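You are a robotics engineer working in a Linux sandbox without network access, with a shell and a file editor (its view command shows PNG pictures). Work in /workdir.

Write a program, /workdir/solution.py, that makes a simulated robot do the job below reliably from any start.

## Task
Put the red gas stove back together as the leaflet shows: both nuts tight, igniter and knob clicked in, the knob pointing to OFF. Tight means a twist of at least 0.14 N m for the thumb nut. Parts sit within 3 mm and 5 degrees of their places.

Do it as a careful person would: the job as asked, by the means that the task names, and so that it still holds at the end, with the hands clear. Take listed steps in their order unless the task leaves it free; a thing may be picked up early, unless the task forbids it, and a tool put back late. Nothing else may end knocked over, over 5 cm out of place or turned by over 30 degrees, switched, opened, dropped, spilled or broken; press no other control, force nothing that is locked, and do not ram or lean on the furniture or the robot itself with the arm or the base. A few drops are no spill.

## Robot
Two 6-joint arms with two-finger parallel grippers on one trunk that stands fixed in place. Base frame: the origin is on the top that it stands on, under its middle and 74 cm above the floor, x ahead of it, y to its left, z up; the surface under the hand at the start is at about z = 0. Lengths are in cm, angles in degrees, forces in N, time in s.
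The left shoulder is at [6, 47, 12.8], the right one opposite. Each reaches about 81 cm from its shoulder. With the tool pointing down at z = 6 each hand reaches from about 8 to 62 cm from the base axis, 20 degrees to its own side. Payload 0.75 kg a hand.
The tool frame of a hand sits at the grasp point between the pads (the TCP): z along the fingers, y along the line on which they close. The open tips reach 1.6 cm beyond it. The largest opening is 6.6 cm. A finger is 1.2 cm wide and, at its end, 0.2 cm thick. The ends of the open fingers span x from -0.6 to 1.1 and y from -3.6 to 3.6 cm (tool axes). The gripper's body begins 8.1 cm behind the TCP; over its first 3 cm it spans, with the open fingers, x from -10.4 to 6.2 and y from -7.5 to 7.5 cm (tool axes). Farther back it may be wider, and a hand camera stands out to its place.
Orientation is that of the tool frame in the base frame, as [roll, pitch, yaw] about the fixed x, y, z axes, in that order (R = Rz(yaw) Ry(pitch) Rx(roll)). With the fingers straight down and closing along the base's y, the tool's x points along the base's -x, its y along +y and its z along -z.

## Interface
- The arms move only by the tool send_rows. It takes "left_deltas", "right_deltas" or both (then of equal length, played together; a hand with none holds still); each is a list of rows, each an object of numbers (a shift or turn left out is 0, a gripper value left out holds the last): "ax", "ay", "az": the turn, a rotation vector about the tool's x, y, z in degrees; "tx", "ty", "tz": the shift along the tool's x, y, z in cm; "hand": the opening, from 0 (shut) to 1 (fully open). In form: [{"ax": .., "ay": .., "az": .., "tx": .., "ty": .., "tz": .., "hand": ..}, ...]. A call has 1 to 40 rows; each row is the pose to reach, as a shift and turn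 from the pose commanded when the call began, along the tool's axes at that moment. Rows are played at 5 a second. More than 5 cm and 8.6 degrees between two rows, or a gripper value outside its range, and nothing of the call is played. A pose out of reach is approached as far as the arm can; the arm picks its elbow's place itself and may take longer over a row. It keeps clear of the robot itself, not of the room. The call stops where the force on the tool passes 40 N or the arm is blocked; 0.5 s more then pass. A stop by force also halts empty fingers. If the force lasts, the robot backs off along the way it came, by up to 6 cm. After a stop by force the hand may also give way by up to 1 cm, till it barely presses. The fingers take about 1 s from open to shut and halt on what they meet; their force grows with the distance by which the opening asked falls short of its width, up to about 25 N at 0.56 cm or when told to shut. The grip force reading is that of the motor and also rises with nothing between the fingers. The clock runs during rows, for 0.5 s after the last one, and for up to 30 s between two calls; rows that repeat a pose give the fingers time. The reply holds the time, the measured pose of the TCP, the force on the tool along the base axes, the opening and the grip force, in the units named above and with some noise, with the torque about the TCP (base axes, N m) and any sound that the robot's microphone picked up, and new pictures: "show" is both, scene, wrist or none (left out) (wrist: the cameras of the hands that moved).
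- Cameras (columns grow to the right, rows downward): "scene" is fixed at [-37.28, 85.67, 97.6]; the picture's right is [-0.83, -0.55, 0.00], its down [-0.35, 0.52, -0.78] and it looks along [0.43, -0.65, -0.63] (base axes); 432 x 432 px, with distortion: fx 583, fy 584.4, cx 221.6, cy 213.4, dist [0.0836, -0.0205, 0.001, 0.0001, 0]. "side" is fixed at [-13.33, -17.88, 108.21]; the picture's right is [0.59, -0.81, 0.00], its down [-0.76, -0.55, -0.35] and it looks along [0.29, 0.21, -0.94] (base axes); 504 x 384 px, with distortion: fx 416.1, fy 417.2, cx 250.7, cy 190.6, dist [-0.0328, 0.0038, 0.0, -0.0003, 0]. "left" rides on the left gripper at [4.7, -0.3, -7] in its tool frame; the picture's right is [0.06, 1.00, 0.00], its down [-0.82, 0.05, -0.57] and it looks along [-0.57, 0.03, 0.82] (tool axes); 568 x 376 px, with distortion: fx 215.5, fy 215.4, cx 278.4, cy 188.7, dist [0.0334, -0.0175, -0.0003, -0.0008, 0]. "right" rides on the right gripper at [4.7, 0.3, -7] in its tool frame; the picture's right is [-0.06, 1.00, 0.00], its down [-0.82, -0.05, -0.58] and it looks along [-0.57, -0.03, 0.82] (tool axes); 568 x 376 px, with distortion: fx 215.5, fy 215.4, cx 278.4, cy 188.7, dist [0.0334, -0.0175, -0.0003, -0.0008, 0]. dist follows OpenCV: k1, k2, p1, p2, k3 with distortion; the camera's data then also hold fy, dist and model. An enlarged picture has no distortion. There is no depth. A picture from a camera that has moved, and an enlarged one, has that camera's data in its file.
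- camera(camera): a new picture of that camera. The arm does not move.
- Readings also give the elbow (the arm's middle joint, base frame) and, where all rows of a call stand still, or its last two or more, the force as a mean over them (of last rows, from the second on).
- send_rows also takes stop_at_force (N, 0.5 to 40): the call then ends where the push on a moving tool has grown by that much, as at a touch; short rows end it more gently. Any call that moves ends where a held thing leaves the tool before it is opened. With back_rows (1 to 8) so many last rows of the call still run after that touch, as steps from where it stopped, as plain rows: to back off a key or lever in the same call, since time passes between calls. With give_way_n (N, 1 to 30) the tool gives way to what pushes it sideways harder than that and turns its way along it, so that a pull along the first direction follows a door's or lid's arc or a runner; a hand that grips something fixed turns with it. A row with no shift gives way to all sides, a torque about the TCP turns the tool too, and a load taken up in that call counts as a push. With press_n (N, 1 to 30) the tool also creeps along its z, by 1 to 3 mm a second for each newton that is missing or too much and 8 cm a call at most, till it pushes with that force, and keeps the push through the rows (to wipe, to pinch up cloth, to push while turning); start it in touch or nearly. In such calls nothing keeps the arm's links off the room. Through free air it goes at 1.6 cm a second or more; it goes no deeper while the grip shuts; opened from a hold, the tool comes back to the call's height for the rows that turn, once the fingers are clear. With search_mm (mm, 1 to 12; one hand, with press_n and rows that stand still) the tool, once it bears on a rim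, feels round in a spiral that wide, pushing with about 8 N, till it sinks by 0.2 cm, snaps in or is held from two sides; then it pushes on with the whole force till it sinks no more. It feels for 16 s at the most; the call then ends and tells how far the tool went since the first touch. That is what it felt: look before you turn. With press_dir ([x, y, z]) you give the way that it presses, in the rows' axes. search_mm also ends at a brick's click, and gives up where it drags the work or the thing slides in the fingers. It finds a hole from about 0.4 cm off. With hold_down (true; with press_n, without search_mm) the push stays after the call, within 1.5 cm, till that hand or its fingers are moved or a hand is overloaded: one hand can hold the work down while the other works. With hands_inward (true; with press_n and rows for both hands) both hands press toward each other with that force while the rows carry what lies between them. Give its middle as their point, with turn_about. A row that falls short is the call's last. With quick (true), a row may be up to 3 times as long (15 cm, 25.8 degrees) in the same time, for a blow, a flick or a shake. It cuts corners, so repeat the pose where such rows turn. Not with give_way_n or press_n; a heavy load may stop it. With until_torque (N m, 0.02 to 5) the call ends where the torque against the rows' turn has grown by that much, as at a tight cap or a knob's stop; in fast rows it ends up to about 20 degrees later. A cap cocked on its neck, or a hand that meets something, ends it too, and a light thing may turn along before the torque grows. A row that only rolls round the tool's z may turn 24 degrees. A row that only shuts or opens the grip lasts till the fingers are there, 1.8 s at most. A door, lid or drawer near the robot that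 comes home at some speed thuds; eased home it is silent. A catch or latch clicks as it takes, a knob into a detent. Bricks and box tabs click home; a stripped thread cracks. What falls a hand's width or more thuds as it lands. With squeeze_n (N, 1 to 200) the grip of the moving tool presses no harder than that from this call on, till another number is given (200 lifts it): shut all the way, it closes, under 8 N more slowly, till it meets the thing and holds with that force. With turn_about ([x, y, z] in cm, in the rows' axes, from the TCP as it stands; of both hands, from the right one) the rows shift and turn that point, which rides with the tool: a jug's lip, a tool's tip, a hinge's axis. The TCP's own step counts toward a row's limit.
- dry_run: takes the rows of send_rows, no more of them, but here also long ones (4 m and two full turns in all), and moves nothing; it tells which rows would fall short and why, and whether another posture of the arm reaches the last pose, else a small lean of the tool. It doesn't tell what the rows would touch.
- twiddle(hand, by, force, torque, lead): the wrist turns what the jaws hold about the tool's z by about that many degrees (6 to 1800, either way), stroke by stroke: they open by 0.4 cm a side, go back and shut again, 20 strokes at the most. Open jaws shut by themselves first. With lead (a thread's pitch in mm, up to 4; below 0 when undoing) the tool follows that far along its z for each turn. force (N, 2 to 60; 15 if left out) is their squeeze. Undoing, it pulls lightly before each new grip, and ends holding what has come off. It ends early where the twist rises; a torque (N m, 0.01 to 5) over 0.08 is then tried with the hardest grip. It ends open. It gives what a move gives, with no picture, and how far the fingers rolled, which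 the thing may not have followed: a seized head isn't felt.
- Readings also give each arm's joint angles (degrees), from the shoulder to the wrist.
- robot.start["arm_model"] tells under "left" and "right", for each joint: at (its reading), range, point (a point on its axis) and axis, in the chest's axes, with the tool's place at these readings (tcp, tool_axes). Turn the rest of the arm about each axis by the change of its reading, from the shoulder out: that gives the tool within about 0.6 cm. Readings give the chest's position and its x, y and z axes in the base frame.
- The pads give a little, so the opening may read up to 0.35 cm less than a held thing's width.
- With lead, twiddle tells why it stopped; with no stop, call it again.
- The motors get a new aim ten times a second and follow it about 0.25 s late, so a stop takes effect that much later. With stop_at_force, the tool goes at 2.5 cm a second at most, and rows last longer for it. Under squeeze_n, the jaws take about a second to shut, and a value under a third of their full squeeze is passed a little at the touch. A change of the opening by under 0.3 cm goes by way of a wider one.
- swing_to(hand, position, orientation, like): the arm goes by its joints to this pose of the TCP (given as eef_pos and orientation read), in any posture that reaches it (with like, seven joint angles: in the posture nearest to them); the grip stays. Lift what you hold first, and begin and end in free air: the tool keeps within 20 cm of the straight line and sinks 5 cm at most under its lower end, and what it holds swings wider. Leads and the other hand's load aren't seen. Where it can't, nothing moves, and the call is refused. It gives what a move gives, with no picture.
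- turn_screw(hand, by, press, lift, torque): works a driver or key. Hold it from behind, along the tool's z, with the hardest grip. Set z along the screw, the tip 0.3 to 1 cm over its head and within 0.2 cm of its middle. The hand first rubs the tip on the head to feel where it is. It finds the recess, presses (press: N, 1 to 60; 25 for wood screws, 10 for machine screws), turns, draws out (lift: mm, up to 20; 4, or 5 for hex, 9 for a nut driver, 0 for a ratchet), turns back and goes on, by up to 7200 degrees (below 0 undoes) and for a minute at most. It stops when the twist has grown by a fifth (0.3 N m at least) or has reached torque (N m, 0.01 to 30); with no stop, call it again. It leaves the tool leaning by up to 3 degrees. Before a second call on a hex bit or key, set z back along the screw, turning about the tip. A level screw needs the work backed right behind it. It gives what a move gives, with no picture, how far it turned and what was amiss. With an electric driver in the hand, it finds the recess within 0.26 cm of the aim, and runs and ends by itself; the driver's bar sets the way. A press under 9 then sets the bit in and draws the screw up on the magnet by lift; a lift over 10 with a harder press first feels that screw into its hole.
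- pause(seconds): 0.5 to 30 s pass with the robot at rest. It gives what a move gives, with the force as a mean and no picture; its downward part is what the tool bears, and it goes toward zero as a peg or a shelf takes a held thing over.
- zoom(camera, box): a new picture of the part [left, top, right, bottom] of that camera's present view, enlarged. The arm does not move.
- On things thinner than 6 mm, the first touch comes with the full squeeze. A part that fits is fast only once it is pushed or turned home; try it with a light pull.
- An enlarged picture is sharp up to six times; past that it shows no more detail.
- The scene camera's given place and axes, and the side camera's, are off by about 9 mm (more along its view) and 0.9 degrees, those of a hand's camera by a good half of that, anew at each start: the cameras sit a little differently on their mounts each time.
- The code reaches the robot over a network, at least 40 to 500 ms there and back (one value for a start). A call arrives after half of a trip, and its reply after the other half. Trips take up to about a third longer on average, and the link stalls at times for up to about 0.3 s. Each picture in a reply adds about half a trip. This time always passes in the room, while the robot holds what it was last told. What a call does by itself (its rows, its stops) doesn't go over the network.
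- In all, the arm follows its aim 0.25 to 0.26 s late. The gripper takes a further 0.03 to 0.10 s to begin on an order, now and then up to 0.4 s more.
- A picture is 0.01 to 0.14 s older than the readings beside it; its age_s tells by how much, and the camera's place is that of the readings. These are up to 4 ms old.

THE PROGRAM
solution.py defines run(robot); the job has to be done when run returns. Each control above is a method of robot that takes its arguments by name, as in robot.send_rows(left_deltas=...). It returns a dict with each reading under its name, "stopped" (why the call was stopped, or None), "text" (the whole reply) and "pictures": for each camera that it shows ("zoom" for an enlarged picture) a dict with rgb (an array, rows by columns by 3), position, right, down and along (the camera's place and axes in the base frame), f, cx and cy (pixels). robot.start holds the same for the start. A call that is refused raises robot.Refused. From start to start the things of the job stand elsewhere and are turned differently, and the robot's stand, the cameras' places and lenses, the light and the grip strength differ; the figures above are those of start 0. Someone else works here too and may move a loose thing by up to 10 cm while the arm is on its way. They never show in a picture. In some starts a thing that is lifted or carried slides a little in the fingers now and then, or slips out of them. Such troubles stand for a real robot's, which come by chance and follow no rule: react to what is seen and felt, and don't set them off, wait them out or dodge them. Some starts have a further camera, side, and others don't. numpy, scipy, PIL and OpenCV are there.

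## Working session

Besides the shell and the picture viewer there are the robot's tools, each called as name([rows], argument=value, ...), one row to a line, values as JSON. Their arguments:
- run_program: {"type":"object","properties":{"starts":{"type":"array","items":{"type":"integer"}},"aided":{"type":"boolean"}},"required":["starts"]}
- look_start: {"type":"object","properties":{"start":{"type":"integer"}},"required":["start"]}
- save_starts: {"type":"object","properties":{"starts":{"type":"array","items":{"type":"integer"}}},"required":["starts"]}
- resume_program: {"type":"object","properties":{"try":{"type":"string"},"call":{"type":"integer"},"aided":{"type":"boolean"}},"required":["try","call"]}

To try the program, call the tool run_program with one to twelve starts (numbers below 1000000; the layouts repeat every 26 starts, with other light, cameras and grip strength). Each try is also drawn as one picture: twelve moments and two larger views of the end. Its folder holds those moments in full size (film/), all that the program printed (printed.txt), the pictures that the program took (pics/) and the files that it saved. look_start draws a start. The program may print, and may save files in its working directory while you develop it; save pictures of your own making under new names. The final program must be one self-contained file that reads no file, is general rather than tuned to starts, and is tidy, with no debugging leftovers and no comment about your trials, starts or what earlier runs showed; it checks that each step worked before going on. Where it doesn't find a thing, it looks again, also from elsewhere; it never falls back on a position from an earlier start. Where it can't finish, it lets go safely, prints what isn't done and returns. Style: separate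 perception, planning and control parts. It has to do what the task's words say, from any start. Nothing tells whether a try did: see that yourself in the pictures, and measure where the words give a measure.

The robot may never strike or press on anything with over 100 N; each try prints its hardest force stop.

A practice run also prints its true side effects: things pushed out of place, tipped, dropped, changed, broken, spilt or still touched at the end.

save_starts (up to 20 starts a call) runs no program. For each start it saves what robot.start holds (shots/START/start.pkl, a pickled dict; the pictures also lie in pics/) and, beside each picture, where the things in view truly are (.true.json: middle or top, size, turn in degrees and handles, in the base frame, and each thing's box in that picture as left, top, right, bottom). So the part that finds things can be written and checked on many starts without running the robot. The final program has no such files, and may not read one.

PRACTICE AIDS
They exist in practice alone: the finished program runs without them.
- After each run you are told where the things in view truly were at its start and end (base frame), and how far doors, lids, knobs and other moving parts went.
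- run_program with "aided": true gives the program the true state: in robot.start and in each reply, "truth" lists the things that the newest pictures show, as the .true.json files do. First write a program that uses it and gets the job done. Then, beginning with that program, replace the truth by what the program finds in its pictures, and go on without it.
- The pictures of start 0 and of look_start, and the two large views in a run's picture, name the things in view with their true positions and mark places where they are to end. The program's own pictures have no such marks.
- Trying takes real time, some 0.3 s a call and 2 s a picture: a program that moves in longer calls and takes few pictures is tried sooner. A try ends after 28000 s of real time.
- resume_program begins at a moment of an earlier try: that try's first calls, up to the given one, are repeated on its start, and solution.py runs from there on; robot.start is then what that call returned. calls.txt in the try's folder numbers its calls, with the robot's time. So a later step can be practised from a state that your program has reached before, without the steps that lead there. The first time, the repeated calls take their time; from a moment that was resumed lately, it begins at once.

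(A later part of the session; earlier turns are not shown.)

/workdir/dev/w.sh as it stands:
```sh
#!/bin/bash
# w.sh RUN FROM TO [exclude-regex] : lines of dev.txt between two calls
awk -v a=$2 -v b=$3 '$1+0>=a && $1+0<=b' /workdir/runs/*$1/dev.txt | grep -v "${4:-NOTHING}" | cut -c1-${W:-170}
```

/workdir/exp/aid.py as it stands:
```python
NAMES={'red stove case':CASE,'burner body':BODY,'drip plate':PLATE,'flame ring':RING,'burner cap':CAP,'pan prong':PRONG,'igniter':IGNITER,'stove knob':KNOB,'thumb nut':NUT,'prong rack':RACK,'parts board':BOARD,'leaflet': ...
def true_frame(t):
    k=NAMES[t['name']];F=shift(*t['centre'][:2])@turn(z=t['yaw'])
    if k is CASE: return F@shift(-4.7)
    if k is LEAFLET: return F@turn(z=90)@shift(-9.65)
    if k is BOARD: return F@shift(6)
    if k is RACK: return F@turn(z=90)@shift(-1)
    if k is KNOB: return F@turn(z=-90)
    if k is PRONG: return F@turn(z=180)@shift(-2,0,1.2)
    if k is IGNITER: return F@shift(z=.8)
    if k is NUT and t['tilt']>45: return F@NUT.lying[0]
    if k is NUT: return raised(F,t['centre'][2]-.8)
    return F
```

```bash
cd /workdir; W=200 dev/w.sh 020_start181 20 300 "settle\|spot\|fit \|sink\|land" | cut -c1-210 | tail -90
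```

```text
  20    74   calibrate right off [-0.  -0.2 -0.   0.1  0.1 -1.4] [38.35 2.93 -0.01|-0.0 -0.0 97.8]
  20    74   rivals leaflet 16 0.54(54,11,0.0,y-2,t0) 0.21(55,1,0.0,y-4,t0) 0.19(54,-14,0.0,y4,t0)
  20    74   rivals plate 16 0.81(35,39,0.0,y17,t0) 0.26(35,39,0.0,y59,t0) 0.09(47,43,0.0,y17,t0)
  20    74   rivals rack 16 0.51(45,-25,0.0,y26,t0) 0.35(46,-24,0.0,y-154,t0) 0.02(29,-21,0.0,y-169,t0)
  20    74   rivals board 16 0.49(31,-26,0.0,y-78,t0) 0.21(28,-15,0.0,y102,t0) 0.15(31,-30,0.0,y-78,t0)
  20    74   rivals body 16 0.53(15,2,0.0,y161,t0) 0.20(27,39,0.0,y17,t0) 0.14(63,-10,0.0,y99,t0)
  20    74   rivals ring 16 0.57(22,61,0.0,y-0,t0) 0.03(18,-27,0.0,y0,t0) 0.03(18,59,0.0,y-0,t0)
  20    74   rivals cap 16 0.33(12,-14,0.0,y-0,t0) 0.12(14,-30,0.0,y0,t0) 0.06(15,-32,0.0,y-0,t0)
  20    74   rivals knob 16 0.61(14,-31,0.0,y140,t0) 0.49(14,-31,0.0,y101,t0) 0.47(14,-31,0.0,y-56,t0)
  20    74   rivals nut 16 0.48(21,-26,0.0,y0,t0) 0.37(25,-19,0.0,y0,t0) 0.28(20,-26,1.1,y23,t90)
  20    74   rivals nut 16 0.37(25,-19,0.0,y0,t0) 0.31(25,-19,1.1,y-162,t90) 0.25(25,-20,1.1,y153,t90)
  20    74 stove [0.09 -0.55 0.00|-0.0 0.0 0.3] leaflet 0.4/2 plate 0.2/-0 rack 0.6/-0 board 0.1/1 body 0.2/0 ring 0.2/0 cap 0.3/-0 knob 0.1/-16 nut 0.1/-0 nut 0.7/0
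  20    74 reach_for igniter right lean 16 cost 1.5 to stove
  24   110   reach_for True
  26   115   lift igniter width 1.09
  26   115 put igniter right to stove
  28   120   held igniter True [0.04 0.01 -0.06|0.2 -0.1 -0.1]
  30   123   held igniter True [0.02 0.00 -0.05|0.0 -0.6 -0.0]
  37   138   !! right None heard: snap w 1.09 at [38.1  7.1  6.8]
  37   138   put ['heard: snap'] lean 16
  39   142   release igniter True [0.00 0.00 0.00|0.0 0.0 -30.2] TRUE [ 4.  -0.   5.7] (mine [4.  0.  5.7]) foot 2.9 yaw -150 tilt 0
  39   142 reach_for body left lean 0 cost 0.3 to stove
  44   159   reach_for True
  46   163   lift body width 5.44
  46   163 put body left to stove
  48   174   held body True [0.03 0.01 -0.03|0.1 -0.2 0.1]
  50   180   held body True [-0.00 0.00 0.00|0.0 -0.0 0.0]
  56   194   put [] lean 1
  61   203   release body True [-0.00 0.00 -0.00|-0.0 -0.0 0.1] TRUE [ 0.  -0.1  5. ] (mine [0. 0. 5.]) foot 2.6 yaw -1 tilt 0
  61   203 reach_for nut right lean 0 cost 0.8 to table [20. -5.] t0
  64   243   read_nut 20 True tilt 0->0 moved [-0.04  0.    0.08] turned 0 TRUE [-25.9  22.    0.8] (mine [-26.1  21.8   0.7]) foot 0.0 yaw -7 tilt 0
  66   246   reach_for True
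  68   251   lift nut width 2.02
  68   251 put nut right to table [20. -5.] t0
  70   255   held nut True [0.01 0.02 -0.03|0.2 0.2 -0.0]
  72   259   held nut True [-0.02 0.00 0.02|-0.1 -0.1 0.0]
  76   268   put [] lean 1
  79   272   read_nut 26 True tilt 0->0 moved [-0.04 -0.04  0.14] turned 0 TRUE [-5.1 20.1  0.8] (mine [-5.3 20.1  0.8]) foot 0.0 yaw 15 tilt 0
  79   272   release nut True [0.07 -0.07 0.09|0.0 0.0 75.0] TRUE [-5.1 20.1  0.8] (mine [-5.3 20.1  0.8]) foot 0.0 yaw 15 tilt 0
  79   272 reach_for nut left lean 0 cost 2.8 to stove
  82   289   read_nut 29 True tilt 0->0 moved [ 0.01 -0.01 -0.01] turned 0 TRUE [-5.1 20.1  0.8] (mine [-5.1 20.1  0.8]) foot 0.0 yaw 15 tilt 0
  87   296   reach_for True
  89   302   lift nut width 2.05
  89   302 put nut left to stove
  92   315   held nut True [0.02 0.02 -0.08|-0.4 -0.5 -0.0]
  94   323   held nut True [0.00 -0.00 -0.00|0.6 0.1 0.0]
 100   339   put [] lean 1
 202   566   screw_down 0.04 0.03 0.05 0.05 0.05 0.04 0.06 0.01 0.07 0.03 -0.01 0.03 0.09 0.06 0.01 0.05 0.08 0.03 -0.01 0.03 0.04 0.07 0.02 0.02 0.00 0.06 0.09 -0.11! -0.05!
 208   577   release nut True [-0.00 0.00 -0.50|0.0 0.0 -54.5] TRUE [ 0.  -5.8  3.7] (mine [-0.  -5.8  3.7]) foot 2.9 yaw -53 tilt 0
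 208   577 reach_for nut right lean 0 cost 0.6 to stove
 211   589   read_nut 57 True tilt 0->90 moved [0.1  0.   0.35] turned 90 TRUE [-20.4  17.1   1. ] (mine [-20.2  17.2   1.2]) foot -0.3 yaw -175 tilt 90
 211   589   reach_for False
 211   589 reach_for nut right lean 34 cost 7.5 to table [17.  5.] t0
 213   623   read_nut 60 True tilt 90->90 moved [-0.03 -0.03  0.11] turned 0 TRUE [-20.4  17.1   1. ] (mine [-20.3  17.3   1.4]) foot -0.3 yaw -175 tilt 90
 220   634   reach_for True
 222   639   lift nut width 2.08
 222   639 put nut right to table [17.  5.] t0
 223   643   !! right stopped in row 9 (right hand): the held thing left the tool; the commanded pose is now the measured one stopped in row 9 (right hand): the held thing left the tool; the commanded
 223   643 TROUBLE Trouble stopped in row 9 (right hand): the held thing left the tool 
 223   643 empty_hand nut TRUE [-20.   17.    2.7] (mine [-15.5  18.7   8.2]) foot 1.3 yaw -176 tilt 90
 226   648   empty_hand False
 227   648 look_round nut
 228   653   rivals nut 1 0.49(17,-17,0.0,y0,t0) 0.38(16,-18,1.1,y24,t90) 0.34(17,-16,1.1,y-93,t90)
 228   653 reach_for nut right lean 0 cost 0.6 to stove
 230   658   read_nut 64 True tilt 0->0 moved [-0.06 -0.05 -0.06] turned 0 TRUE [-17.   24.3   1. ] (mine [-16.9  24.4   0.9]) foot -0.4 yaw -110 tilt 90
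 233   663   reach_for True
 235   669   lift nut width 2.07
 235   669 put nut right to stove
 237   673   held nut True [0.15 0.02 -0.30|-3.8 -25.9 -0.1]
 239   710   held nut True [0.01 -0.02 0.03|-0.0 1.4 -0.1]
 250   759   put [] lean 14
 253   763 TROUBLE Trouble the nut has come off its stud -0.02!
 253   763 empty_hand nut TRUE [-2.5  6.6  3.4] (mine [0.  5.8 4.2]) foot 1.7 yaw -122 tilt 104
 256   776   empty_hand False
 257   776 look_round nut
 258   779   rivals nut 1 0.15(30,1,2.8,y-3,t90) 0.11(31,1,1.8,y0,t0) 0.10(31,2,2.8,y-119,t90)
 259   791   rivals nut 2 0.14(29,1,2.9,y17,t90) 0.14(30,1,2.9,y-10,t90) 0.11(30,1,1.8,y0,t0)
 260   805   rivals nut 3 0.13(30,1,1.8,y-0,t0) 0.11(30,0,2.9,y34,t90) 0.10(31,2,2.9,y-116,t90)
 261   815   rivals nut 4 0.13(30,1,1.7,y-0,t0) 0.07(30,-24,0.6,y-0,t0) 0.04(32,-22,1.6,y-90,t90)
 262   815 hunt nut
 269   842   rivals nut 6 0.07(29,-23,0.6,y-0,t0) 0.06(31,-23,0.6,y0,t0) 0.05(32,-23,1.6,y-155,t90)
 276   867   rivals nut 12 0.17(22,56,1.1,y116,t90) 0.16(21,57,1.1,y-53,t90) 0.09(21,57,1.1,y-122,t90)
 281   894   rivals nut 16 0.05(29,-25,1.6,y-146,t90) 0.02(28,-25,0.6,y0,t0) 0.02(45,5,1.7,y0,t0)
 286   921   rivals nut 20 0.02(28,-25,0.6,y0,t0) 0.02(45,5,1.7,y0,t0) 0.01(52,-10,0.0,y0,t0)
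 286   921   rivals nut 20 0.02(28,-25,0.6,y0,t0) 0.02(45,5,1.7,y0,t0) 0.01(52,-10,0.0,y0,t0)
```

```bash
cd /workdir; cat dev/u.py | head -40; cat dev/lib.py; python3 - <<'EOF'
import cv2,numpy as np,glob
fs=sorted(glob.glob('runs/020_start167/fit_*nut*.jpg'))[:6]+sorted(glob.glob('runs/020_start181/fit_0[56]*nut[wc]*.jpg'))[:6]
print(fs)
ims=[cv2.resize(cv2.imread(f),(426,282)) for f in fs]
while len(ims)%4: ims.append(np.zeros_like(ims[0]))
cv2.imwrite('view/a.png',np.vstack([np.hstack(ims[i:i+4]) for i in range(0,len(ims),4)]))
EOF
```

```text
import pickle,glob,cv2,numpy as np,os,sys
np.set_printoptions(precision=3,suppress=True,linewidth=200)
def rundir(k=None):
    if isinstance(k,str): return glob.glob("/workdir/runs/*"+k)[0]
    ds=sorted(glob.glob('/workdir/runs/*'),key=lambda d:int(os.path.basename(d).split('_')[0]))
    return ds[-1] if k is None else [d for d in ds if int(os.path.basename(d).split('_')[0])==k][0]
def load(k=None): return pickle.load(open(rundir(k)+'/log.pkl','rb'))
def pics(L,tag=None):
    out=[]
    for e in L:
        for c,p in (e['r'].get('pictures') or {}).items():
            if tag is None or e['tag'].startswith(tag): out.append(dict(p,cam=e['args'].get('camera',c),kind=c,tag=e['tag'],state=e['state']))
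    return out
def mont(ims,cols,name='a',scale=1,labels=None):
    h=max(i.shape[0] for i in ims);w=max(i.shape[1] for i in ims);rows=-(-len(ims)//cols)
    M=np.zeros((rows*h,cols*w,3),np.uint8)
    for k,i in enumerate(ims):
        M[k//cols*h:k//cols*h+i.shape[0],k%cols*w:k%cols*w+i.shape[1]]=i if i.ndim==3 else i[...,None]
        if labels: cv2.putText(M,str(labels[k]),(k%cols*w+3,k//cols*h+14),0,.5,(255,0,255),1)
    if scale!=1: M=cv2.resize(M,None,fx=scale,fy=scale,interpolation=cv2.INTER_AREA if scale<1 else cv2.INTER_CUBIC)
    cv2.imwrite(f'/workdir/view/{name}.png',M[:,:,::-1])
def scatter(sets,size=(300,250),title=''):
    im=np.full((size[1],size[0],3),255,np.uint8);A=np.concatenate([np.array(s).reshape(-1,2) for s in sets]);lo,hi=A.min(0)-1e-3,A.max(0)+1e-3
    f=lambda p:(int(10+(p[0]-lo[0])/(hi[0]-lo[0])*(size[0]-20)),int(size[1]-10-(p[1]-lo[1])/(hi[1]-lo[1])*(size[1]-35)))
    cv2.line(im,f((lo[0],0)),f((hi[0],0)),(200,200,200));cv2.line(im,f((0,lo[1])),f((0,hi[1])),(200,200,200))
    for s,c in zip(sets,[(255,0,0),(0,160,0),(0,0,255),(200,120,0),(150,0,150),(0,150,150)]):
        for p in np.array(s).reshape(-1,2): cv2.circle(im,f(p),2,c,-1)
    cv2.putText(im,'%s x %.2f..%.2f y %.2f..%.2f'%(title,lo[0],hi[0],lo[1],hi[1]),(3,13),0,.42,(0,0,0));cv2.rectangle(im,(0,0),size,(0,0,0));return im
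import glob,sys,os
from u import *
for f in sorted(glob.glob('/workdir/src/*.py')): exec(compile(open(f).read(),f,'exec'),globals())
def draw(fit_or_traces,frame=None,scale=1):
    out=[]
    trs=fit_or_traces.traces if hasattr(fit_or_traces,'traces') else fit_or_traces
    frame=fit_or_traces.frame if frame is None else frame
    for t in trs:
        im=cv2.resize(t.view.rgb,None,fx=scale,fy=scale,interpolation=cv2.INTER_CUBIC) if scale!=1 else t.view.rgb.copy()
        uv=t.view.project(apply(frame,t.points));w=t.match(frame,1.5)[1] if hasattr(t,'merit') else np.ones(len(uv))
        for p,k in zip(uv,w):
            cv2.circle(im,tuple(int(round(((c+.5)*scale-.5)*16)) for c in p),16 if scale>1 else 12,(0,255,0) if k>.15 else (255,0,255),-1,cv2.LINE_AA,4)
        out.append(im)
    return out
def rd(run,n):
    import json
    p=json.load(open(rundir(run)+f'/pics/{n}.json'));p={k:np.array(v) if isinstance(v,list) else v for k,v in p.items()};p['rgb']=cv2.imread(rundir(run)+f'/pics/{n}.png')[:,:,::-1].copy();return p
def tool_of(state,h): return pose(state[h+'_eef_pos'],Rotation.from_euler('xyz',state[h+'_orientation'],degrees=True).as_matrix())
def raw_points(solids,eye,step): return np.concatenate([p[2] for s in solids if s.traced for p in s.outline(eye,step)])
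def measure(make,D,free,views,frames,others,spread=(3,3,3,6,6,6),rounds=(6,4,3,2),sig=None,verbose=True,group=None):
    """joint fit of dimensions (names in free) and one pose per view"""
    D=dict(D);D0=dict(D);frames=[f.copy() for f in frames];f0=[f.copy() for f in frames];n=len(free);sig=sig or {}
    for reach in rounds:
        S=make(D);N=n+6*len(views);H=np.zeros((N,N));g=np.zeros(N);trs=[];Js=[]
        Sp=[(make({**D,k:D[k]+1e-3}),make({**D,k:D[k]-1e-3})) for k in free]
        for i,v in enumerate(views):
            t=Trace(v,S,frames[i],others[i]);t.search(frames[i],reach);eye=apply(inverse(frames[i]),v.frame[:3,3]);base=raw_points(S,eye,t.step);J=np.zeros((len(t.points),N));P0=t.points
            for j in range(n):
                for sg,s in zip((1,-1),Sp[j]):
                    q=raw_points(s,eye,t.step)
                    if len(q)==len(base) and np.abs(q-base).max()<.02:
                        t.points=q[t.index];J[:,j]=t.position(frames[i])/1e-3*sg;break
            t.points=P0
            for j in range(6): J[:,n+6*i+j]=t.position(frames[i]@from_vector(np.eye(6)[j]*.01))/.01
            trs.append(t);Js.append(J)
        x=np.zeros(N);pr=np.r_[[1/sig.get(k,.5)**2 for k in free],np.tile(1/np.array(spread,float)**2,len(views))]
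        x0=np.r_[[D0[k]-D[k] for k in free],np.concatenate([to_vector(inverse(a)@b) for a,b in zip(frames,f0)])]
        for width in np.geomspace(reach,max(reach/3,.7),6):
            H=np.diag(pr);g=pr*(x0-x);res=[]
            for t,J in zip(trs,Js):
                gaps=t.offsets-(J@x)[:,None];w=t.merit/(1+(gaps/width)**2)**2;b=w.argmax(1);r=np.arange(len(b));w=w[r,b];gp=np.where(w>0,gaps[r,b],0)
                H=H+(J.T*w)@J;g=g+(J.T*w)@gp;res.append(gp[w>.15])
            x=x+np.linalg.solve(H,g)
        for j,k in enumerate(free): D[k]+=x[j]
        frames=[f@from_vector(x[n+6*i:n+6*i+6]) for i,f in enumerate(frames)]
    sd=np.sqrt(np.diag(np.linalg.inv(H)))
    if verbose: print(' '.join(f'{k}={D[k]:.3f}({sd[j]:.3f})' for j,k in enumerate(free)),'| rms %.2f'%np.concatenate(res).std())
    S=make(D);fits=[fit_pose([v],S,f,spread,o,2) for v,f,o in zip(views,frames,others)]
    return D,fits
def measure2(make,D,free,views,frames,others,group=None,spread=(3,3,3,6,6,6),rounds=(6,4,3,2),sig=None):
    """like measure, but make(D,i) per view and poses shared by group (a common correction in the body's frame)"""
    D=dict(D);D0=dict(D);group=list(range(len(views))) if group is None else group;G=max(group)+1;f0=[f.copy() for f in frames];n=len(free);sig=sig or {};X=np.zeros((G,6))
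    spread=np.broadcast_to(np.array(spread,float),(G,6))
    for reach in rounds:
        frames=[f@from_vector(X[g]) for f,g in zip(f0,group)];N=n+6*G;trs=[];Js=[]
        for i,v in enumerate(views):
            S=make(D,i);t=Trace(v,S,frames[i],others[i]);t.search(frames[i],reach);eye=apply(inverse(frames[i]),v.frame[:3,3]);base=raw_points(S,eye,t.step);J=np.zeros((len(t.points),N));P0=t.points
            for j,k in enumerate(free):
                for sg in (1,-1):
                    q=raw_points(make({**D,k:D[k]+sg*1e-3},i),eye,t.step)
                    if len(q)==len(base) and np.abs(q-base).max()<.02:
                        t.points=q[t.index];J[:,j]=t.position(frames[i])/1e-3*sg;break
            t.points=P0
            for j in range(6): J[:,n+6*group[i]+j]=t.position(f0[i]@from_vector(X[group[i]]+np.eye(6)[j]*.01))/.01
            trs.append(t);Js.append(J)
        x=np.zeros(N);pr=np.r_[[1/sig.get(k,.5)**2 for k in free],1/spread.ravel()**2];x0=np.r_[[D0[k]-D[k] for k in free],-X.ravel()]
        for width in np.geomspace(reach,max(reach/3,.7),6):
            H=np.diag(pr);g=pr*(x0-x);res=[];sup=[]
            for t,J in zip(trs,Js):
                gaps=t.offsets-(J@x)[:,None];w=t.merit/(1+(gaps/width)**2)**2;b=w.argmax(1);r=np.arange(len(b));w=w[r,b];gp=np.where(w>0,gaps[r,b],0)
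                H=H+(J.T*w)@J;g=g+(J.T*w)@gp;res.append(gp[w>.15]);sup.append((w>.15).mean())
            x=x+np.linalg.solve(H,g)
        for j,k in enumerate(free): D[k]+=x[j]
        X+=x[n:].reshape(G,6)
    sd=np.sqrt(np.diag(np.linalg.inv(H)));frames=[f@from_vector(X[g]) for f,g in zip(f0,group)]
    print(' '.join(f'{k}={D[k]:.3f}({sd[j]:.3f})' for j,k in enumerate(free)),'| rms %.2f'%np.concatenate(res).std(),np.round(sup,2))
    fits=[]
    for i,v in enumerate(views):
        t=Trace(v,make(D,i),frames[i],others[i]);t.search(frames[i],2);fits.append(Fit(frames[i],0,0,X[group[i]],[t]))
    return D,fits
exec(open('/workdir/exp/aid.py').read());exec(open('/workdir/exp/layouts.py').read())
ST=pickle.load(open('/workdir/shots/8/start.pkl','rb'))
def chain_of(h): return Chain(ST['arm_model'][h],np.array(ST['chest position']))
def true_things(start): return [Thing(NAMES[t['name']],true_frame(t)) for t in LAYOUTS[start%26][0]]
def cal_views(d,tags=None,raw=False):
    s=int(d.split('start')[1]);L=pickle.load(open(d+'/log.pkl','rb'));T=true_things(s);stove=[t for t in T if t.kind is CASE][0].frame;C=pickle.load(open(d+'/cal.pkl','rb'));out=[]
    for p in pics(L):
        h=p['kind']
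        if tags and p['tag'] not in tags: continue
        off,m,st=C[h];c=chain_of(h);fix=stove@inverse(pose(st[:3,3]*[1,1,0],rotation(yaw_of(st)*UP)));tool=fix@c.forward(c.solve(tool_of(p['state'],h))+off)
        v=View(p,tool@m)
        if raw: v=View(p);tool=tool_of(p['state'],h)
        v.hand=(finger_solids(p['state'][h+'_width']),tool);v.side=h;v.tag=p['tag'];out.append(v)
    return out,T
KINDS={k.name:k for k in NAMES.values()}
def fits_of(run): return pickle.load(open(rundir(run)+'/fits.pkl','rb'))
def view_of(e,scale=1,blur=0):
    rgb=e['rgb'];f=e['focal'];c=e['centre']
    if blur: rgb=cv2.GaussianBlur(rgb,(0,0),blur)
    if scale!=1: rgb=cv2.resize(rgb,None,fx=1/scale,fy=1/scale,interpolation=cv2.INTER_AREA);f=f/scale;c=(c+.5)/scale-.5
    F=e['frame'];return View(dict(rgb=rgb,f=f[0],fy=f[1],cx=c[0],cy=c[1],dist=e['lens'],position=F[:3,3],right=F[:3,0],down=F[:3,1],along=F[:3,2]),F,[(finger_solids(o),T) for o,T in e['fingers']])
def parts_of(e):
    me=[t for t in e['things'] if t[2]][0];S=KINDS[me[0]].solids+[s.moved(inverse(me[1])@t[1]) for t in e['things'] if t[3] for s in KINDS[t[0]].solids]
    return S,[(KINDS[t[0]].solids,t[1]) for t in e['things'] if not t[2] and not t[3]]
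def replay(run,side,first=0,last=10**9):
    """(call, start joints, commands, end joints, entry, synced) from the rows sent"""
    L=load(run);st=[e for e in L if e['r'].get('chest position') is not None][0]['r'];c=chain_of(side)
    for e in L[:0]: pass
    cmd=None;q=None;sync=False
    for i,e in enumerate(L):
        a,r=e['args'],e['r']
        if side+'_eef_pos' not in r: continue
        new=c.solve(tool_of(r,side));cmds=[]
        if e['name']=='swing_to' and a['hand']==side:
            cmd=pose(a['position'],Rotation.from_euler('xyz',a['orientation'],degrees=True).as_matrix());sync=True;cmds=[c.solve(cmd)]
        elif e['name']=='send_rows' and side+'_deltas' in a:
            F=[cmd@from_vector([w[k] for k in ('tx','ty','tz','ax','ay','az')]) for w in a[side+'_deltas']];cmds=[c.solve(f) for f in F];cmd=F[-1]
            if r.get('stopped') or 'out of reach' in r['text']: sync=False;cmd=tool_of(r,side)
        if cmds and q is not None and first<=i+1<=last: yield i+1,q,np.array(cmds),new,e,sync
        if cmds or q is None: q=new
['runs/020_start167/fit_018_nut.jpg', 'runs/020_start167/fit_019_nutwhole.jpg', 'runs/020_start167/fit_020_nutclose.jpg', 'runs/020_start167/fit_021_nut.jpg', 'runs/020_start167/fit_022_nutwhole.jpg', 'runs/020_start167/fit_023_nutclose.jpg', 'runs/020_start181/fit_056_nutwhole.jpg', 'runs/020_start181/fit_057_nutclose.jpg', 'runs/020_start181/fit_059_nutwhole.jpg', 'runs/020_start181/fit_060_nutclose.jpg', 'runs/020_start181/fit_063_nutwhole.jpg', 'runs/020_start181/fit_064_nutclose.jpg']
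```

View /workdir/view/a.png

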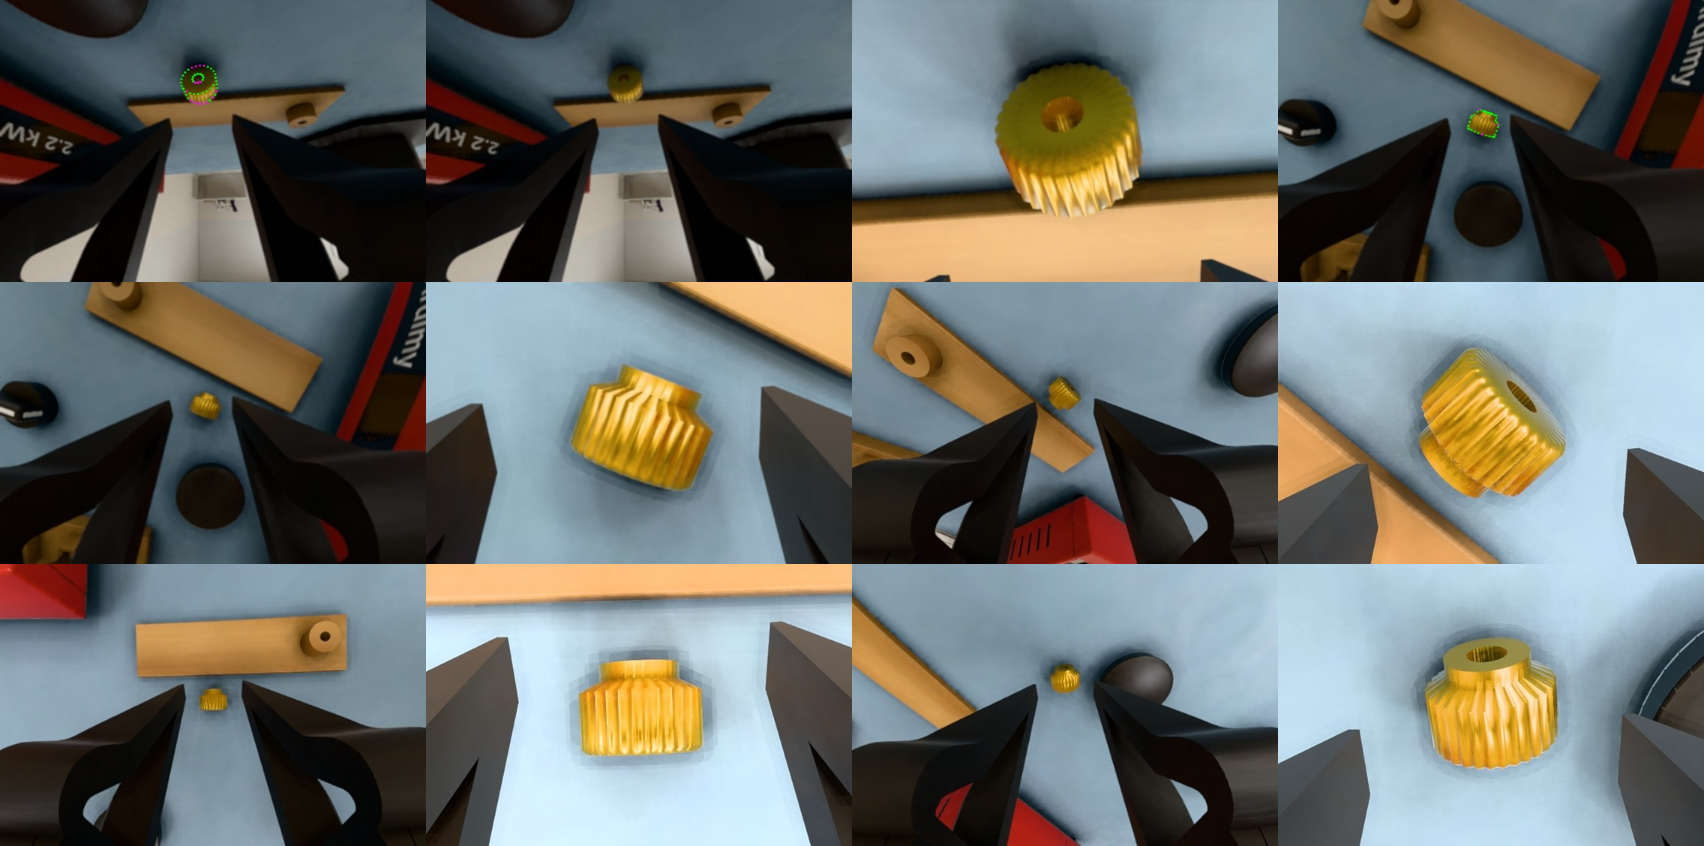

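```bash
cd /workdir; grep -n "prong" runs/020_start168/dev.txt | head -3; W=190 dev/w.sh 020_start168 330 500 "spot\|fit .*stove\|fit .*rack\|fit .*plate" | tail -130
```

```text
305: 354   912 reach_for prong right lean 24 cost 7.4 to plate
307: 355   924   fit 109 prong 0.83/109 [0.01 0.01 -0.02|-0.1 -0.0 0.0] z 1.18
309: 360   932   fit 110 prong 0.61/153 [-0.02 0.00 -0.02|-0.2 0.0 -0.1] z 1.16
 349   905   put [] lean 1
 352   909   fit 105 cap 0.83/193 [-0.00 0.12 0.06|-1.1 1.0 0.0] z 7.88
 352   909   misfit cap 0.14 1.5
 354   912   fit 107 cap 0.61/280 [0.15 0.27 -0.00|-0.1 0.1 -0.0] z 7.82
 354   912   misfit cap 0.18 0.2
 354   912   release cap True [-0.00 0.00 0.00|-0.0 -0.0 105.1] TRUE [-0.1  0.1  8.6] (mine [-0.   0.   8.5]) foot 7.8 yaw 78 tilt 0
 354   912 reach_for prong right lean 24 cost 7.4 to plate
 355   924   fit 109 prong 0.83/109 [0.01 0.01 -0.02|-0.1 -0.0 0.0] z 1.18
 359   932   settle [0.04 0.01 0.13]
 360   932   fit 110 prong 0.61/153 [-0.02 0.00 -0.02|-0.2 0.0 -0.1] z 1.16
 360   932   reach_for True
 362   936   lift prong width 0.21
 362   936 put prong right to plate
 364   951   fit 113 prong 0.78/122 [-0.15 0.18 0.01|2.4 2.1 0.2] z 11.19
 364   951   held prong True [0.01 -0.06 -0.00|3.0 -0.1 1.1]
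 365   960   fit 116 prong 0.73/121 [-0.01 0.03 0.00|0.4 0.2 -0.1] z 7.72
 365   960   held prong True [0.00 -0.01 -0.00|0.3 0.1 0.3]
 366   967   settle [-0.09 0.01 0.09]
 372   976   land [0.04 0.10 0.33]
 377   984   sink [0.04 0.35 0.09][2.7, 2.3, 3.7]
 377   984   put [] lean 25
 380   987   fit 118 prong 0.78/212 [-0.16 0.20 0.14|-0.2 0.3 -0.2] z 6.20
 380   987   misfit prong 0.26 0.4
 383  1005   fit 120 prong 0.68/230 [0.12 0.14 -0.01|-2.4 -2.1 -0.2] z 6.21
 383  1005   misfit prong 0.16 3.2
 383  1005   release prong True [0.00 -0.00 0.00|-0.0 -0.0 0.5] TRUE [-5.8  5.8  8.5] (mine [-5.6  5.7  8.4]) foot 6.3 yaw 135 tilt 4
 383  1005 reach_for prong right lean 16 cost 2.2 to plate
 384  1016   fit 122 prong 0.72/107 [0.03 0.00 -0.05|-0.2 0.0 -0.0] z 1.15
 385  1020   settle [-0.02 0.06 -0.04]
 386  1020   fit 123 prong 0.50/216 [-0.01 0.04 -0.03|-0.2 0.0 -0.0] z 1.12
 386  1020   reach_for True
 388  1024   lift prong width 0.18
 388  1024 put prong right to plate
 390  1033   fit 126 prong 0.61/140 [-0.09 0.03 -0.11|0.4 1.1 -0.2] z 9.95
 390  1033   held prong True [-0.00 -0.02 0.12|0.5 1.0 0.4]
 392  1036   fit 129 prong 0.61/150 [0.03 -0.01 -0.06|-0.2 -0.5 0.1] z 7.62
 392  1036   held prong True [-0.02 0.00 0.06|-0.2 -0.5 -0.1]
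 392  1036   settle [0.01 -0.12 -0.20]
 396  1044   land [0.05 0.01 -0.24]
 399  1048   sink [0.02 0.07 0.07][-5.2, -6.6, -2.0]
 399  1048   put [] lean 14
 402  1051   fit 131 prong 0.52/203 [-0.01 -0.09 -0.07|0.0 3.1 -0.2] z 6.08
 402  1051   misfit prong 0.10 3.1
 404  1063   fit 133 prong 0.87/251 [0.01 0.13 0.15|3.4 2.5 -0.4] z 6.36
 404  1063   misfit prong 0.08 4.2
 404  1063   release prong True [0.00 0.00 0.00|0.0 -0.0 0.1] TRUE [-5.8 -5.3  8.4] (mine [-5.8 -5.6  8.4]) foot 5.9 yaw -135 tilt 4
 404  1063 reach_for prong right lean 0 cost 0.6 to plate
 405  1076   fit 135 prong 0.69/111 [-0.02 0.01 -0.04|-0.1 0.0 -0.2] z 1.16
 411  1086   settle [0.07 0.03 0.11]
 412  1086   fit 136 prong 0.55/231 [-0.06 -0.02 -0.00|-0.2 -0.1 0.2] z 1.16
 413  1088   settle [0.07 0.02 0.14]
 414  1088   fit 137 prong 0.57/225 [0.02 0.02 -0.02|-0.3 0.0 -0.0] z 1.14
 414  1088   reach_for True
 416  1092   lift prong width 0.17
 416  1092 put prong right to plate
 418  1100   fit 140 prong 0.62/114 [-0.03 0.01 0.02|1.2 0.2 0.4] z 10.65
 418  1100   held prong True [0.03 0.05 -0.02|0.7 -1.1 -0.4]
 420  1108   fit 143 prong 0.46/123 [0.00 -0.04 -0.01|-0.2 0.3 -0.1] z 7.80
 420  1108   fit 144 prong 0.53/202 [0.83 -0.85 -0.00|-11.3 -10.9 -1.6] z 7.81
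 420  1108   fit 145 prong 0.81/172 [0.26 0.15 -0.24|-6.7 -9.8 -0.7] z 7.57
 420  1108   held prong True [-0.54 -0.14 0.34|3.4 11.4 1.0]
 421  1120   settle [0.05 -0.01 0.07]
 424  1125   land [0.08 0.07 0.78]
 426  1129   sink [0.11 0.22 1.56][-7.3, -5.0, -2.8]
 427  1130   press 5 z 6.98 
 430  1133   fit 148 prong 0.77/84 [-0.03 0.04 -0.01|0.3 0.1 0.2] z 7.68
 430  1133   held prong True [-0.03 0.00 0.02|0.0 -0.3 -0.2]
 431  1142   settle [-0.01 -0.01 -0.02]
 434  1146   land [0.05 0.01 0.70]
 438  1154   sink [0.06 0.43 0.45][7.4, 6.8, 8.2]
 439  1155   press 5 z 6.61 
 439  1155   put [] lean 11
 442  1160   fit 150 prong 0.43/208 [-0.14 -0.41 -0.19|-2.2 2.9 0.0] z 6.03
 442  1160   misfit prong 0.38 3.7
 444  1170   fit 152 prong 0.71/248 [-0.05 0.05 0.14|-1.7 -1.8 1.1] z 6.46
 444  1170   misfit prong 0.16 2.7
 444  1170   fit 153 prong 0.70/246 [-0.07 0.04 0.18|-1.2 -2.2 1.3] z 6.49
 444  1170   fit 154 prong 0.57/232 [0.48 -0.74 -0.23|-3.1 -2.3 -0.6] z 6.27
 444  1170   release prong False [-0.80 0.12 -0.05|-0.8 6.1 0.7] TRUE [5.7 5.6 8.4] (mine [6.4 6.1 8.1]) foot 6.0 yaw 45 tilt 3
 444  1170 TROUBLE Trouble the pan prong does not sit right 
 444  1170 empty_hand prong TRUE [5.7 5.6 8.4] (mine [6.4 6.1 8.1]) foot 6.0 yaw 45 tilt 3
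 446  1189   empty_hand False
 447  1189 look_round prong
 448  1191   fit 156 prong 0.53/58 [0.12 0.10 0.11|-0.0 0.1 -2.7] z 6.47
 448  1191 reach_for prong right lean 2 cost 0.9 to plate
 449  1201   fit 158 prong 0.51/103 [-0.01 0.01 0.01|-0.0 0.0 0.8] z 6.30
 450  1211   settle [0.06 -0.00 -0.13]
 451  1211   fit 159 prong 0.28/216 [0.10 -0.10 -0.02|0.0 -0.0 0.7] z 6.29
 451  1211   reach_for True
 453  1215   lift prong width 0.18
 453  1215 put prong right to plate
 455  1217   fit 162 prong 0.46/125 [0.01 -0.02 0.01|0.0 -1.2 -1.5] z 9.97
 455  1217   fit 163 prong 0.67/153 [0.52 -0.73 0.04|-7.2 -6.1 -3.6] z 10.00
 455  1217   held prong True [0.46 0.04 -0.02|0.7 9.4 3.5]
 457  1222   fit 166 prong 0.52/79 [-0.03 -0.07 0.01|-0.8 -0.4 -1.5] z 7.93
 457  1222   held prong True [-0.01 0.04 0.00|0.2 0.9 1.5]
 458  1230   settle [0.05 0.01 -0.05]
 459  1233   land [-0.05 -0.06 -0.18]
 461  1236   sink [0.17 -0.03 0.65][1.0, 0.6, 8.3]
 462  1238   press 5 z 7.18 
 465  1240   fit 169 prong 0.57/74 [0.02 0.03 -0.05|0.9 0.2 -0.1] z 8.20
 465  1240   held prong True [0.04 -0.01 0.03|0.5 -0.8 -0.1]
 465  1240   settle [0.01 -0.13 0.12]
 468  1253   land [0.03 0.00 -0.16]
 470  1256   sink [0.07 0.02 0.73][7.8, 4.8, 10.2]
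 471  1258   press 5 z 7.15 
 474  1261   fit 172 prong 0.64/76 [-0.06 0.01 -0.02|0.0 0.9 0.5] z 7.99
 474  1261   held prong True [-0.02 0.01 0.02|-0.7 -0.6 -0.3]
 475  1270   settle [-0.03 0.01 0.00]
 480  1278   land [-0.02 -0.09 -0.12]
 482  1281   sink [0.10 -0.01 0.71][6.7, 4.5, 8.2]
 483  1283   press 5 z 7.13 
 486  1285   fit 175 prong 0.59/83 [0.08 -0.08 -0.01|-0.2 -1.2 -1.3] z 8.03
 486  1285   held prong True [0.07 0.01 0.00|1.1 1.0 1.0]
 487  1294   settle [0.01 0.00 0.05]
 489  1297   land [0.04 -0.01 -0.20]
 491  1301   sink [0.12 -0.05 0.63][0.9, 0.4, 5.9]
 492  1303   press 5 z 7.05 
 492  1303   put [] lean 17
 495  1307   fit 177 prong 0.24/193 [0.23 0.07 -0.01|3.2 -3.9 6.0] z 6.28
 495  1307   misfit prong inf inf
 497  1320   fit 179 prong 0.06/259 [-0.34 -0.21 -0.28|-1.8 0.6 -1.4] z 6.05
 497  1320   misfit prong inf inf
 497  1320   fit 180 prong 0.18/352 [-1.31 0.26 0.95|15.7 26.9 55.4] z 7.28
 497  1320   fit 181 prong 0.31/195 [-0.05 0.29 0.46|-2.3 -1.7 0.9] z 6.80
 497  1320   release prong False [0.00 0.00 0.00|0.0 0.0 -0.7] TRUE [4.9 3.1 7.7] (mine [5.8 5.9 8.4]) foot 3.7 yaw 51 tilt 44
 497  1320 TROUBLE Trouble the pan prong does not sit right 
 497  1320 empty_hand prong TRUE [4.9 3.1 7.7] (mine [5.8 5.9 8.4]) foot 3.7 yaw 51 tilt 44
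 499  1339   empty_hand False
 500  1339 look_round prong
```

```bash
cd /workdir; W=190 dev/w.sh 020_start178 470 600 "spot\|fit .*stove\|fit .*rack\|fit .*plate" | tail -100
```

```text
 470  1349   fit 178 prong 0.34/186 [-0.02 0.03 -0.00|-0.0 0.1 0.0] z 6.29
 470  1349   reach_for True
 472  1353   lift prong width 0.17
 472  1353 put prong left to plate
 474  1355   fit 181 prong 0.51/115 [-0.01 0.05 0.11|0.3 0.1 -0.2] z 10.09
 474  1355   held prong True [0.02 0.02 -0.11|-0.2 0.3 0.2]
 476  1359   fit 184 prong 0.53/124 [-0.04 0.03 0.01|0.3 0.6 0.1] z 8.01
 476  1359   held prong True [0.02 -0.00 -0.01|0.1 0.7 -0.1]
 477  1362   settle [0.05 -0.04 0.01]
 478  1364   land [0.03 0.03 -0.11]
 480  1367   sink [0.09 0.12 -0.08][1.8, -1.7, 0.9]
 480  1367   put [] lean 1
 483  1371   fit 186 prong 0.49/196 [-0.18 0.19 -0.09|0.7 3.2 0.4] z 6.14
 483  1371   misfit prong 0.24 3.3
 485  1383   fit 188 prong 0.70/175 [-0.07 0.21 -0.04|0.6 0.1 -0.1] z 6.23
 485  1383   misfit prong 0.15 0.6
 485  1383   release prong True [0.00 -0.00 -0.00|-0.0 0.0 0.2] TRUE [-5.7 -5.8  8.5] (mine [-5.6 -5.8  8.4]) foot 6.3 yaw -134 tilt 0
 485  1383 reach_for prong right lean 0 cost 0.6 to plate
 487  1396   fit 190 prong 0.68/111 [-0.01 -0.01 -0.04|-0.1 0.0 -0.3] z 1.16
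 489  1402   settle [0.05 0.01 -0.11]
 490  1402   fit 191 prong 0.45/228 [0.03 0.01 -0.02|-0.1 0.1 0.1] z 1.14
 490  1402   reach_for True
 492  1407   lift prong width 0.16
 492  1407 put prong right to plate
 494  1415   fit 194 prong 0.42/138 [-0.04 0.02 0.00|0.4 0.6 -0.1] z 10.92
 494  1415   fit 195 prong 0.55/178 [0.40 0.06 0.35|-2.1 -9.4 -0.6] z 11.26
 494  1415   held prong True [-0.14 -0.10 -0.26|4.5 8.6 0.5]
 496  1422   fit 198 prong 0.55/86 [0.00 -0.00 -0.01|0.1 0.2 0.1] z 8.20
 496  1422   held prong True [0.01 -0.00 0.00|-0.1 -0.2 -0.1]
 497  1425   settle [-0.01 0.06 -0.04]
 500  1430   land [0.00 0.05 0.62]
 502  1434   sink [0.09 0.15 1.49][12.0, 9.1, 9.1]
 503  1436   press 5 z 7.71 
 506  1438   fit 201 prong 0.69/204 [-0.01 0.01 -0.02|-0.3 -0.2 -0.2] z 7.95
 506  1438   held prong True [-0.02 -0.01 0.02|-0.0 0.3 0.2]
 506  1438   settle [-0.11 -0.04 -0.04]
 509  1452   land [0.09 0.08 0.76]
 512  1458   sink [0.36 0.08 0.48][11.0, 10.0, 9.3]
 513  1460   press 5 z 6.74 
 513  1460   put [] lean 8
 516  1464   fit 203 prong 0.33/200 [0.03 -0.10 -0.08|-0.7 -0.8 0.3] z 6.18
 516  1464   misfit prong inf inf
 518  1476   fit 205 prong 0.79/239 [0.12 0.02 0.02|0.2 -0.4 -0.1] z 6.26
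 518  1476   misfit prong 0.09 0.5
 518  1476   release prong True [0.00 0.00 0.00|0.0 0.0 -0.3] TRUE [5.8 5.6 8.5] (mine [5.7 5.6 8.4]) foot 6.3 yaw 45 tilt 0
 518  1476 reach_for prong right lean 0 cost 0.4 to plate
 519  1487   fit 207 prong 0.69/111 [-0.02 -0.01 -0.03|-0.1 -0.0 -0.1] z 1.17
 522  1494   settle [-0.06 0.03 -0.02]
 523  1494   fit 208 prong 0.47/202 [-0.08 0.00 0.01|-0.1 -0.1 0.2] z 1.18
 523  1494   reach_for True
 525  1498   lift prong width 0.2
 525  1498 put prong right to plate
 527  1503   fit 211 prong 0.58/129 [0.09 -0.09 -0.02|-1.2 -1.6 -0.6] z 9.98
 527  1503   held prong True [0.01 -0.03 0.02|2.0 -0.2 0.6]
 529  1513   fit 214 prong 0.64/142 [-0.03 -0.07 -0.06|-1.1 0.7 -0.1] z 7.84
 529  1513   held prong True [0.01 -0.01 0.07|0.2 1.3 0.2]
 530  1522   settle [0.10 -0.07 -0.02]
 534  1529   land [0.03 0.00 0.02]
 536  1533   sink [0.21 0.27 0.90][2.2, 3.8, 10.4]
 537  1535   press 5 z 7.44 
 540  1537   fit 217 prong 0.56/131 [-0.00 -0.02 -0.01|-0.5 0.5 -0.2] z 8.26
 540  1537   held prong True [-0.02 -0.01 0.01|-0.0 0.7 0.3]
 540  1537   settle [0.15 0.08 0.07]
 544  1546   land [0.06 0.04 -0.01]
 546  1549   sink [0.14 -0.06 -0.21][2.5, 2.7, 0.0]
 546  1549   put [] lean 1
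 549  1553   fit 219 prong 0.83/207 [0.06 -0.07 -0.14|-1.7 -0.4 0.5] z 6.16
 549  1553   misfit prong 0.06 1.8
 551  1565   fit 221 prong 0.66/187 [-0.13 0.32 0.17|1.7 3.3 1.4] z 6.45
 551  1565   misfit prong 0.30 4.0
 551  1565   release prong True [-0.00 0.00 0.00|-0.0 0.0 -0.6] TRUE [ 5.7 -5.8  8.5] (mine [ 5.7 -5.8  8.5]) foot 6.3 yaw -45 tilt 0
 551  1565 reach_for knob right lean 0 cost 0.4 to stove
 552  1576   fit 222 knob 0.77/98 [0.09 -0.23 -0.08|0.1 -0.1 -1.9] z -0.08
 553  1578   settle [0.07 -0.01 0.07]
 554  1578   fit 223 knob 0.64/333 [-0.02 -0.05 0.12|0.0 -0.3 0.4] z 0.04
 554  1578   reach_for True
 556  1582   lift knob width 1.09
 556  1582 put knob right to stove
 558  1588   fit 225 knob 0.52/229 [-0.08 0.08 0.00|1.2 1.3 -0.8] z 10.97
 558  1588   held knob True [0.03 0.04 -0.00|-1.3 1.3 0.8]
 560  1597   fit 227 knob 0.50/225 [0.01 0.00 -0.01|0.2 -0.2 -0.1] z 8.02
 560  1597   held knob True [-0.01 -0.00 0.01|-0.1 -0.2 0.1]
 560  1597   settle [-0.04 0.04 -0.12]
 563  1610   land [-0.03 0.05 -0.11]
 564  1612   !! right None heard: snap w 1.09 at [ 32.9 -17.3   9.7]
 564  1612   sink [0.00 0.10 0.03]heard: snap[-0.3, 0.0, -0.3]
 564  1612   put ['heard: snap'] lean 2
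 566  1616   release knob True [0.00 0.00 0.00|0.0 -0.0 -0.2] TRUE [14.8 -7.2  8.1] (mine [14.9 -7.2  8.1]) foot 6.6 yaw 0 tilt 2
```

```bash
cd /workdir; cat > dev/m.py <<'EOF'
import sys,glob,cv2,numpy as np
# m.py RUN n n n [RUN n n ...]  -> view/a.png
run=None;ims=[];cols=3;size=(568,376)
for a in sys.argv[1:]:
    if a.startswith('c='): cols=int(a[2:]);size=(1704//cols,1128//cols);continue
    if 'start' in a: run=glob.glob('/workdir/runs/*'+a)[0];continue
    f=glob.glob(run+'/fit_%03d_*.jpg'%int(a))[0];im=cv2.resize(cv2.imread(f),size,interpolation=cv2.INTER_CUBIC);cv2.putText(im,f.split('start')[1][:-4],(3,14),0,.5,(255,0,255),1);ims.append(im)
while len(ims)%cols: ims.append(np.zeros_like(ims[0]))
cv2.imwrite('/workdir/view/a.png',np.vstack([np.hstack(ims[i:i+cols]) for i in range(0,len(ims),cols)]))
EOF
python3 dev/m.py 020_start168 140 143 145 148 150 152 020_start178 194 195 201; W=190 dev/w.sh 020_start178 385 470 "spot\|fit .*stove\|fit .*rack\|fit .*plate" | tail -100
```

```text
 386  1085   fit 133 prong 0.82/204 [-0.08 0.06 -0.04|0.3 0.4 -0.0] z 7.96
 386  1085   held prong True [0.06 -0.01 0.05|0.0 0.4 0.1]
 386  1085   settle [-0.03 0.11 -0.08]
 388  1091   land [-0.04 -0.08 -0.03]
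 391  1096   sink [0.02 0.08 0.62][-2.1, -4.1, 5.3]
 392  1098   press 5 z 6.29 
 392  1098   put [] lean 15
 395  1102   fit 135 prong 0.26/104 [0.06 0.07 0.02|0.3 -0.2 -3.9] z 6.14
 395  1102   misfit prong inf inf
 397  1114   fit 137 prong 0.83/253 [-0.05 0.11 0.56|9.7 4.8 -0.3] z 6.80
 397  1114   misfit prong 0.22 10.8
 397  1114   fit 138 prong 0.85/254 [-0.04 0.12 0.57|10.1 4.8 0.0] z 6.81
 397  1114   fit 139 prong 0.73/222 [-0.10 -0.49 -0.17|-6.4 -0.0 0.6] z 6.64
 397  1114   release prong False [0.13 -0.37 0.40|-0.4 6.0 -0.2] TRUE [-5.5 -5.5  8.5] (mine [-5.1 -5.6  8.5]) foot 5.7 yaw -135 tilt 11
 397  1114 reach_for prong left lean 2 cost 0.8 to plate
 399  1134   fit 141 prong 0.51/86 [0.09 0.17 -0.02|0.1 -0.1 -0.5] z 6.52
 401  1145   settle [-0.00 0.05 -0.08]
 402  1145   fit 142 prong 0.32/188 [-0.24 0.22 -0.03|0.1 -0.1 0.4] z 6.49
 406  1152   settle [0.04 -0.02 0.09]
 407  1152   fit 143 prong 0.28/198 [-0.16 0.18 -0.02|0.1 -0.1 0.2] z 6.47
 407  1152   reach_for True
 409  1156   lift prong width 0.2
 409  1156 put prong left to plate
 411  1165   fit 146 prong 0.60/82 [-0.02 -0.12 0.02|-2.2 -0.7 1.1] z 10.64
 411  1165   held prong True [-0.05 -0.03 -0.01|-2.1 -1.2 -0.8]
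 413  1168   fit 149 prong 0.41/79 [-0.15 -0.13 0.03|-1.8 1.8 -2.1] z 7.96
 413  1168   fit 150 prong 0.47/184 [0.62 0.82 -0.69|5.8 -7.1 -1.8] z 7.24
 413  1168   fit 151 prong 0.58/139 [1.33 1.82 -0.26|27.5 -21.5 0.8] z 7.67
 413  1168   held prong True [0.76 -0.07 0.87|1.8 34.8 -2.1]
 415  1183   settle [0.09 0.05 0.28]
 421  1193   land [0.07 0.05 0.08]
 423  1196   sink [-0.07 0.23 -0.16][-4.3, 2.8, -2.8]
 423  1196   put [] lean 41
 426  1200   fit 153 prong 0.67/135 [0.26 0.08 0.06|-0.9 -1.4 0.9] z 6.31
 426  1200   misfit prong 0.15 1.9
 428  1215   fit 155 prong 0.11/284 [-0.55 0.17 0.06|4.0 3.3 -3.3] z 6.32
 428  1215   misfit prong inf inf
 428  1215   release prong True [0.00 0.00 0.00|0.0 -0.0 1.0] TRUE [-6.7  6.5 10. ] (mine [-5.6  5.8  8.4]) foot 5.6 yaw 135 tilt 46
 428  1215 reach_for prong right lean 8 cost 1.7 to plate
 430  1229   fit 157 prong 0.72/111 [0.06 0.02 -0.05|-0.1 0.0 -0.3] z 1.15
 432  1235   settle [-0.04 0.02 0.02]
 433  1235   fit 158 prong 0.40/221 [0.15 -0.09 -0.06|-0.4 0.2 1.4] z 1.09
 434  1237   settle [0.03 -0.03 0.09]
 435  1237   fit 159 prong 0.62/226 [0.00 0.03 -0.03|-0.9 -0.1 -0.6] z 1.06
 435  1237   reach_for True
 437  1242   lift prong width 0.2
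 437  1242 put prong right to plate
 439  1250   fit 162 prong 0.44/140 [-0.07 0.05 0.03|-1.0 -0.6 -0.7] z 9.90
 439  1250   fit 163 prong 0.67/192 [-0.11 -0.37 -0.25|-5.8 0.1 -0.7] z 9.62
 439  1250   held prong True [-0.00 -0.12 0.24|4.4 -3.7 1.2]
 441  1262   fit 166 prong 0.74/91 [-0.02 0.02 -0.01|0.3 0.2 0.0] z 7.51
 441  1262   held prong True [-0.00 -0.00 0.01|-0.1 0.4 -0.0]
 442  1265   settle [0.07 0.03 -0.11]
 443  1268   land [0.13 0.05 0.17]
 448  1276   sink [0.27 0.33 -0.01][-4.0, -8.2, -3.9]
 448  1276   put [] lean 12
 451  1280   fit 168 prong 0.53/213 [0.27 0.71 0.03|5.2 -5.5 0.4] z 6.34
 451  1280   misfit prong 0.52 7.6
 453  1292   fit 170 prong 0.80/235 [0.25 0.91 0.08|6.0 -5.3 -0.2] z 6.40
 453  1292   misfit prong 0.48 8.0
 453  1292   fit 171 prong 0.80/235 [0.26 0.95 0.08|6.4 -5.3 0.1] z 6.40
 453  1292   fit 172 prong 0.53/212 [-0.07 -0.10 0.02|-1.2 -0.2 0.1] z 6.42
 453  1292   release prong False [-0.41 0.76 0.09|7.5 -0.8 0.0] TRUE [-6.1 -5.7  8.5] (mine [-6.3 -5.7  8.5]) foot 6.3 yaw -135 tilt 8
 453  1292 TROUBLE Trouble the pan prong does not sit right 
 453  1292 empty_hand prong TRUE [-6.1 -5.7  8.5] (mine [-6.3 -5.7  8.5]) foot 6.3 yaw -135 tilt 8
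 455  1307   empty_hand False
 456  1307 look_round prong
 457  1310   fit 174 prong 0.63/57 [0.09 -0.03 -0.02|0.0 -0.0 -0.6] z 6.33
 457  1310 reach_for prong left lean 8 cost 1.3 to plate
 459  1327   fit 176 prong 0.72/54 [-0.02 -0.00 -0.00|-0.0 0.0 0.5] z 6.29
 465  1344   settle [-0.04 0.09 0.13]
 466  1344   fit 177 prong 0.33/187 [0.09 -0.03 0.01|-0.1 0.1 0.2] z 6.30
 469  1349   settle [0.05 0.03 0.14]
 470  1349   fit 178 prong 0.34/186 [-0.02 0.03 -0.00|-0.0 0.1 0.0] z 6.29
 470  1349   reach_for True
```

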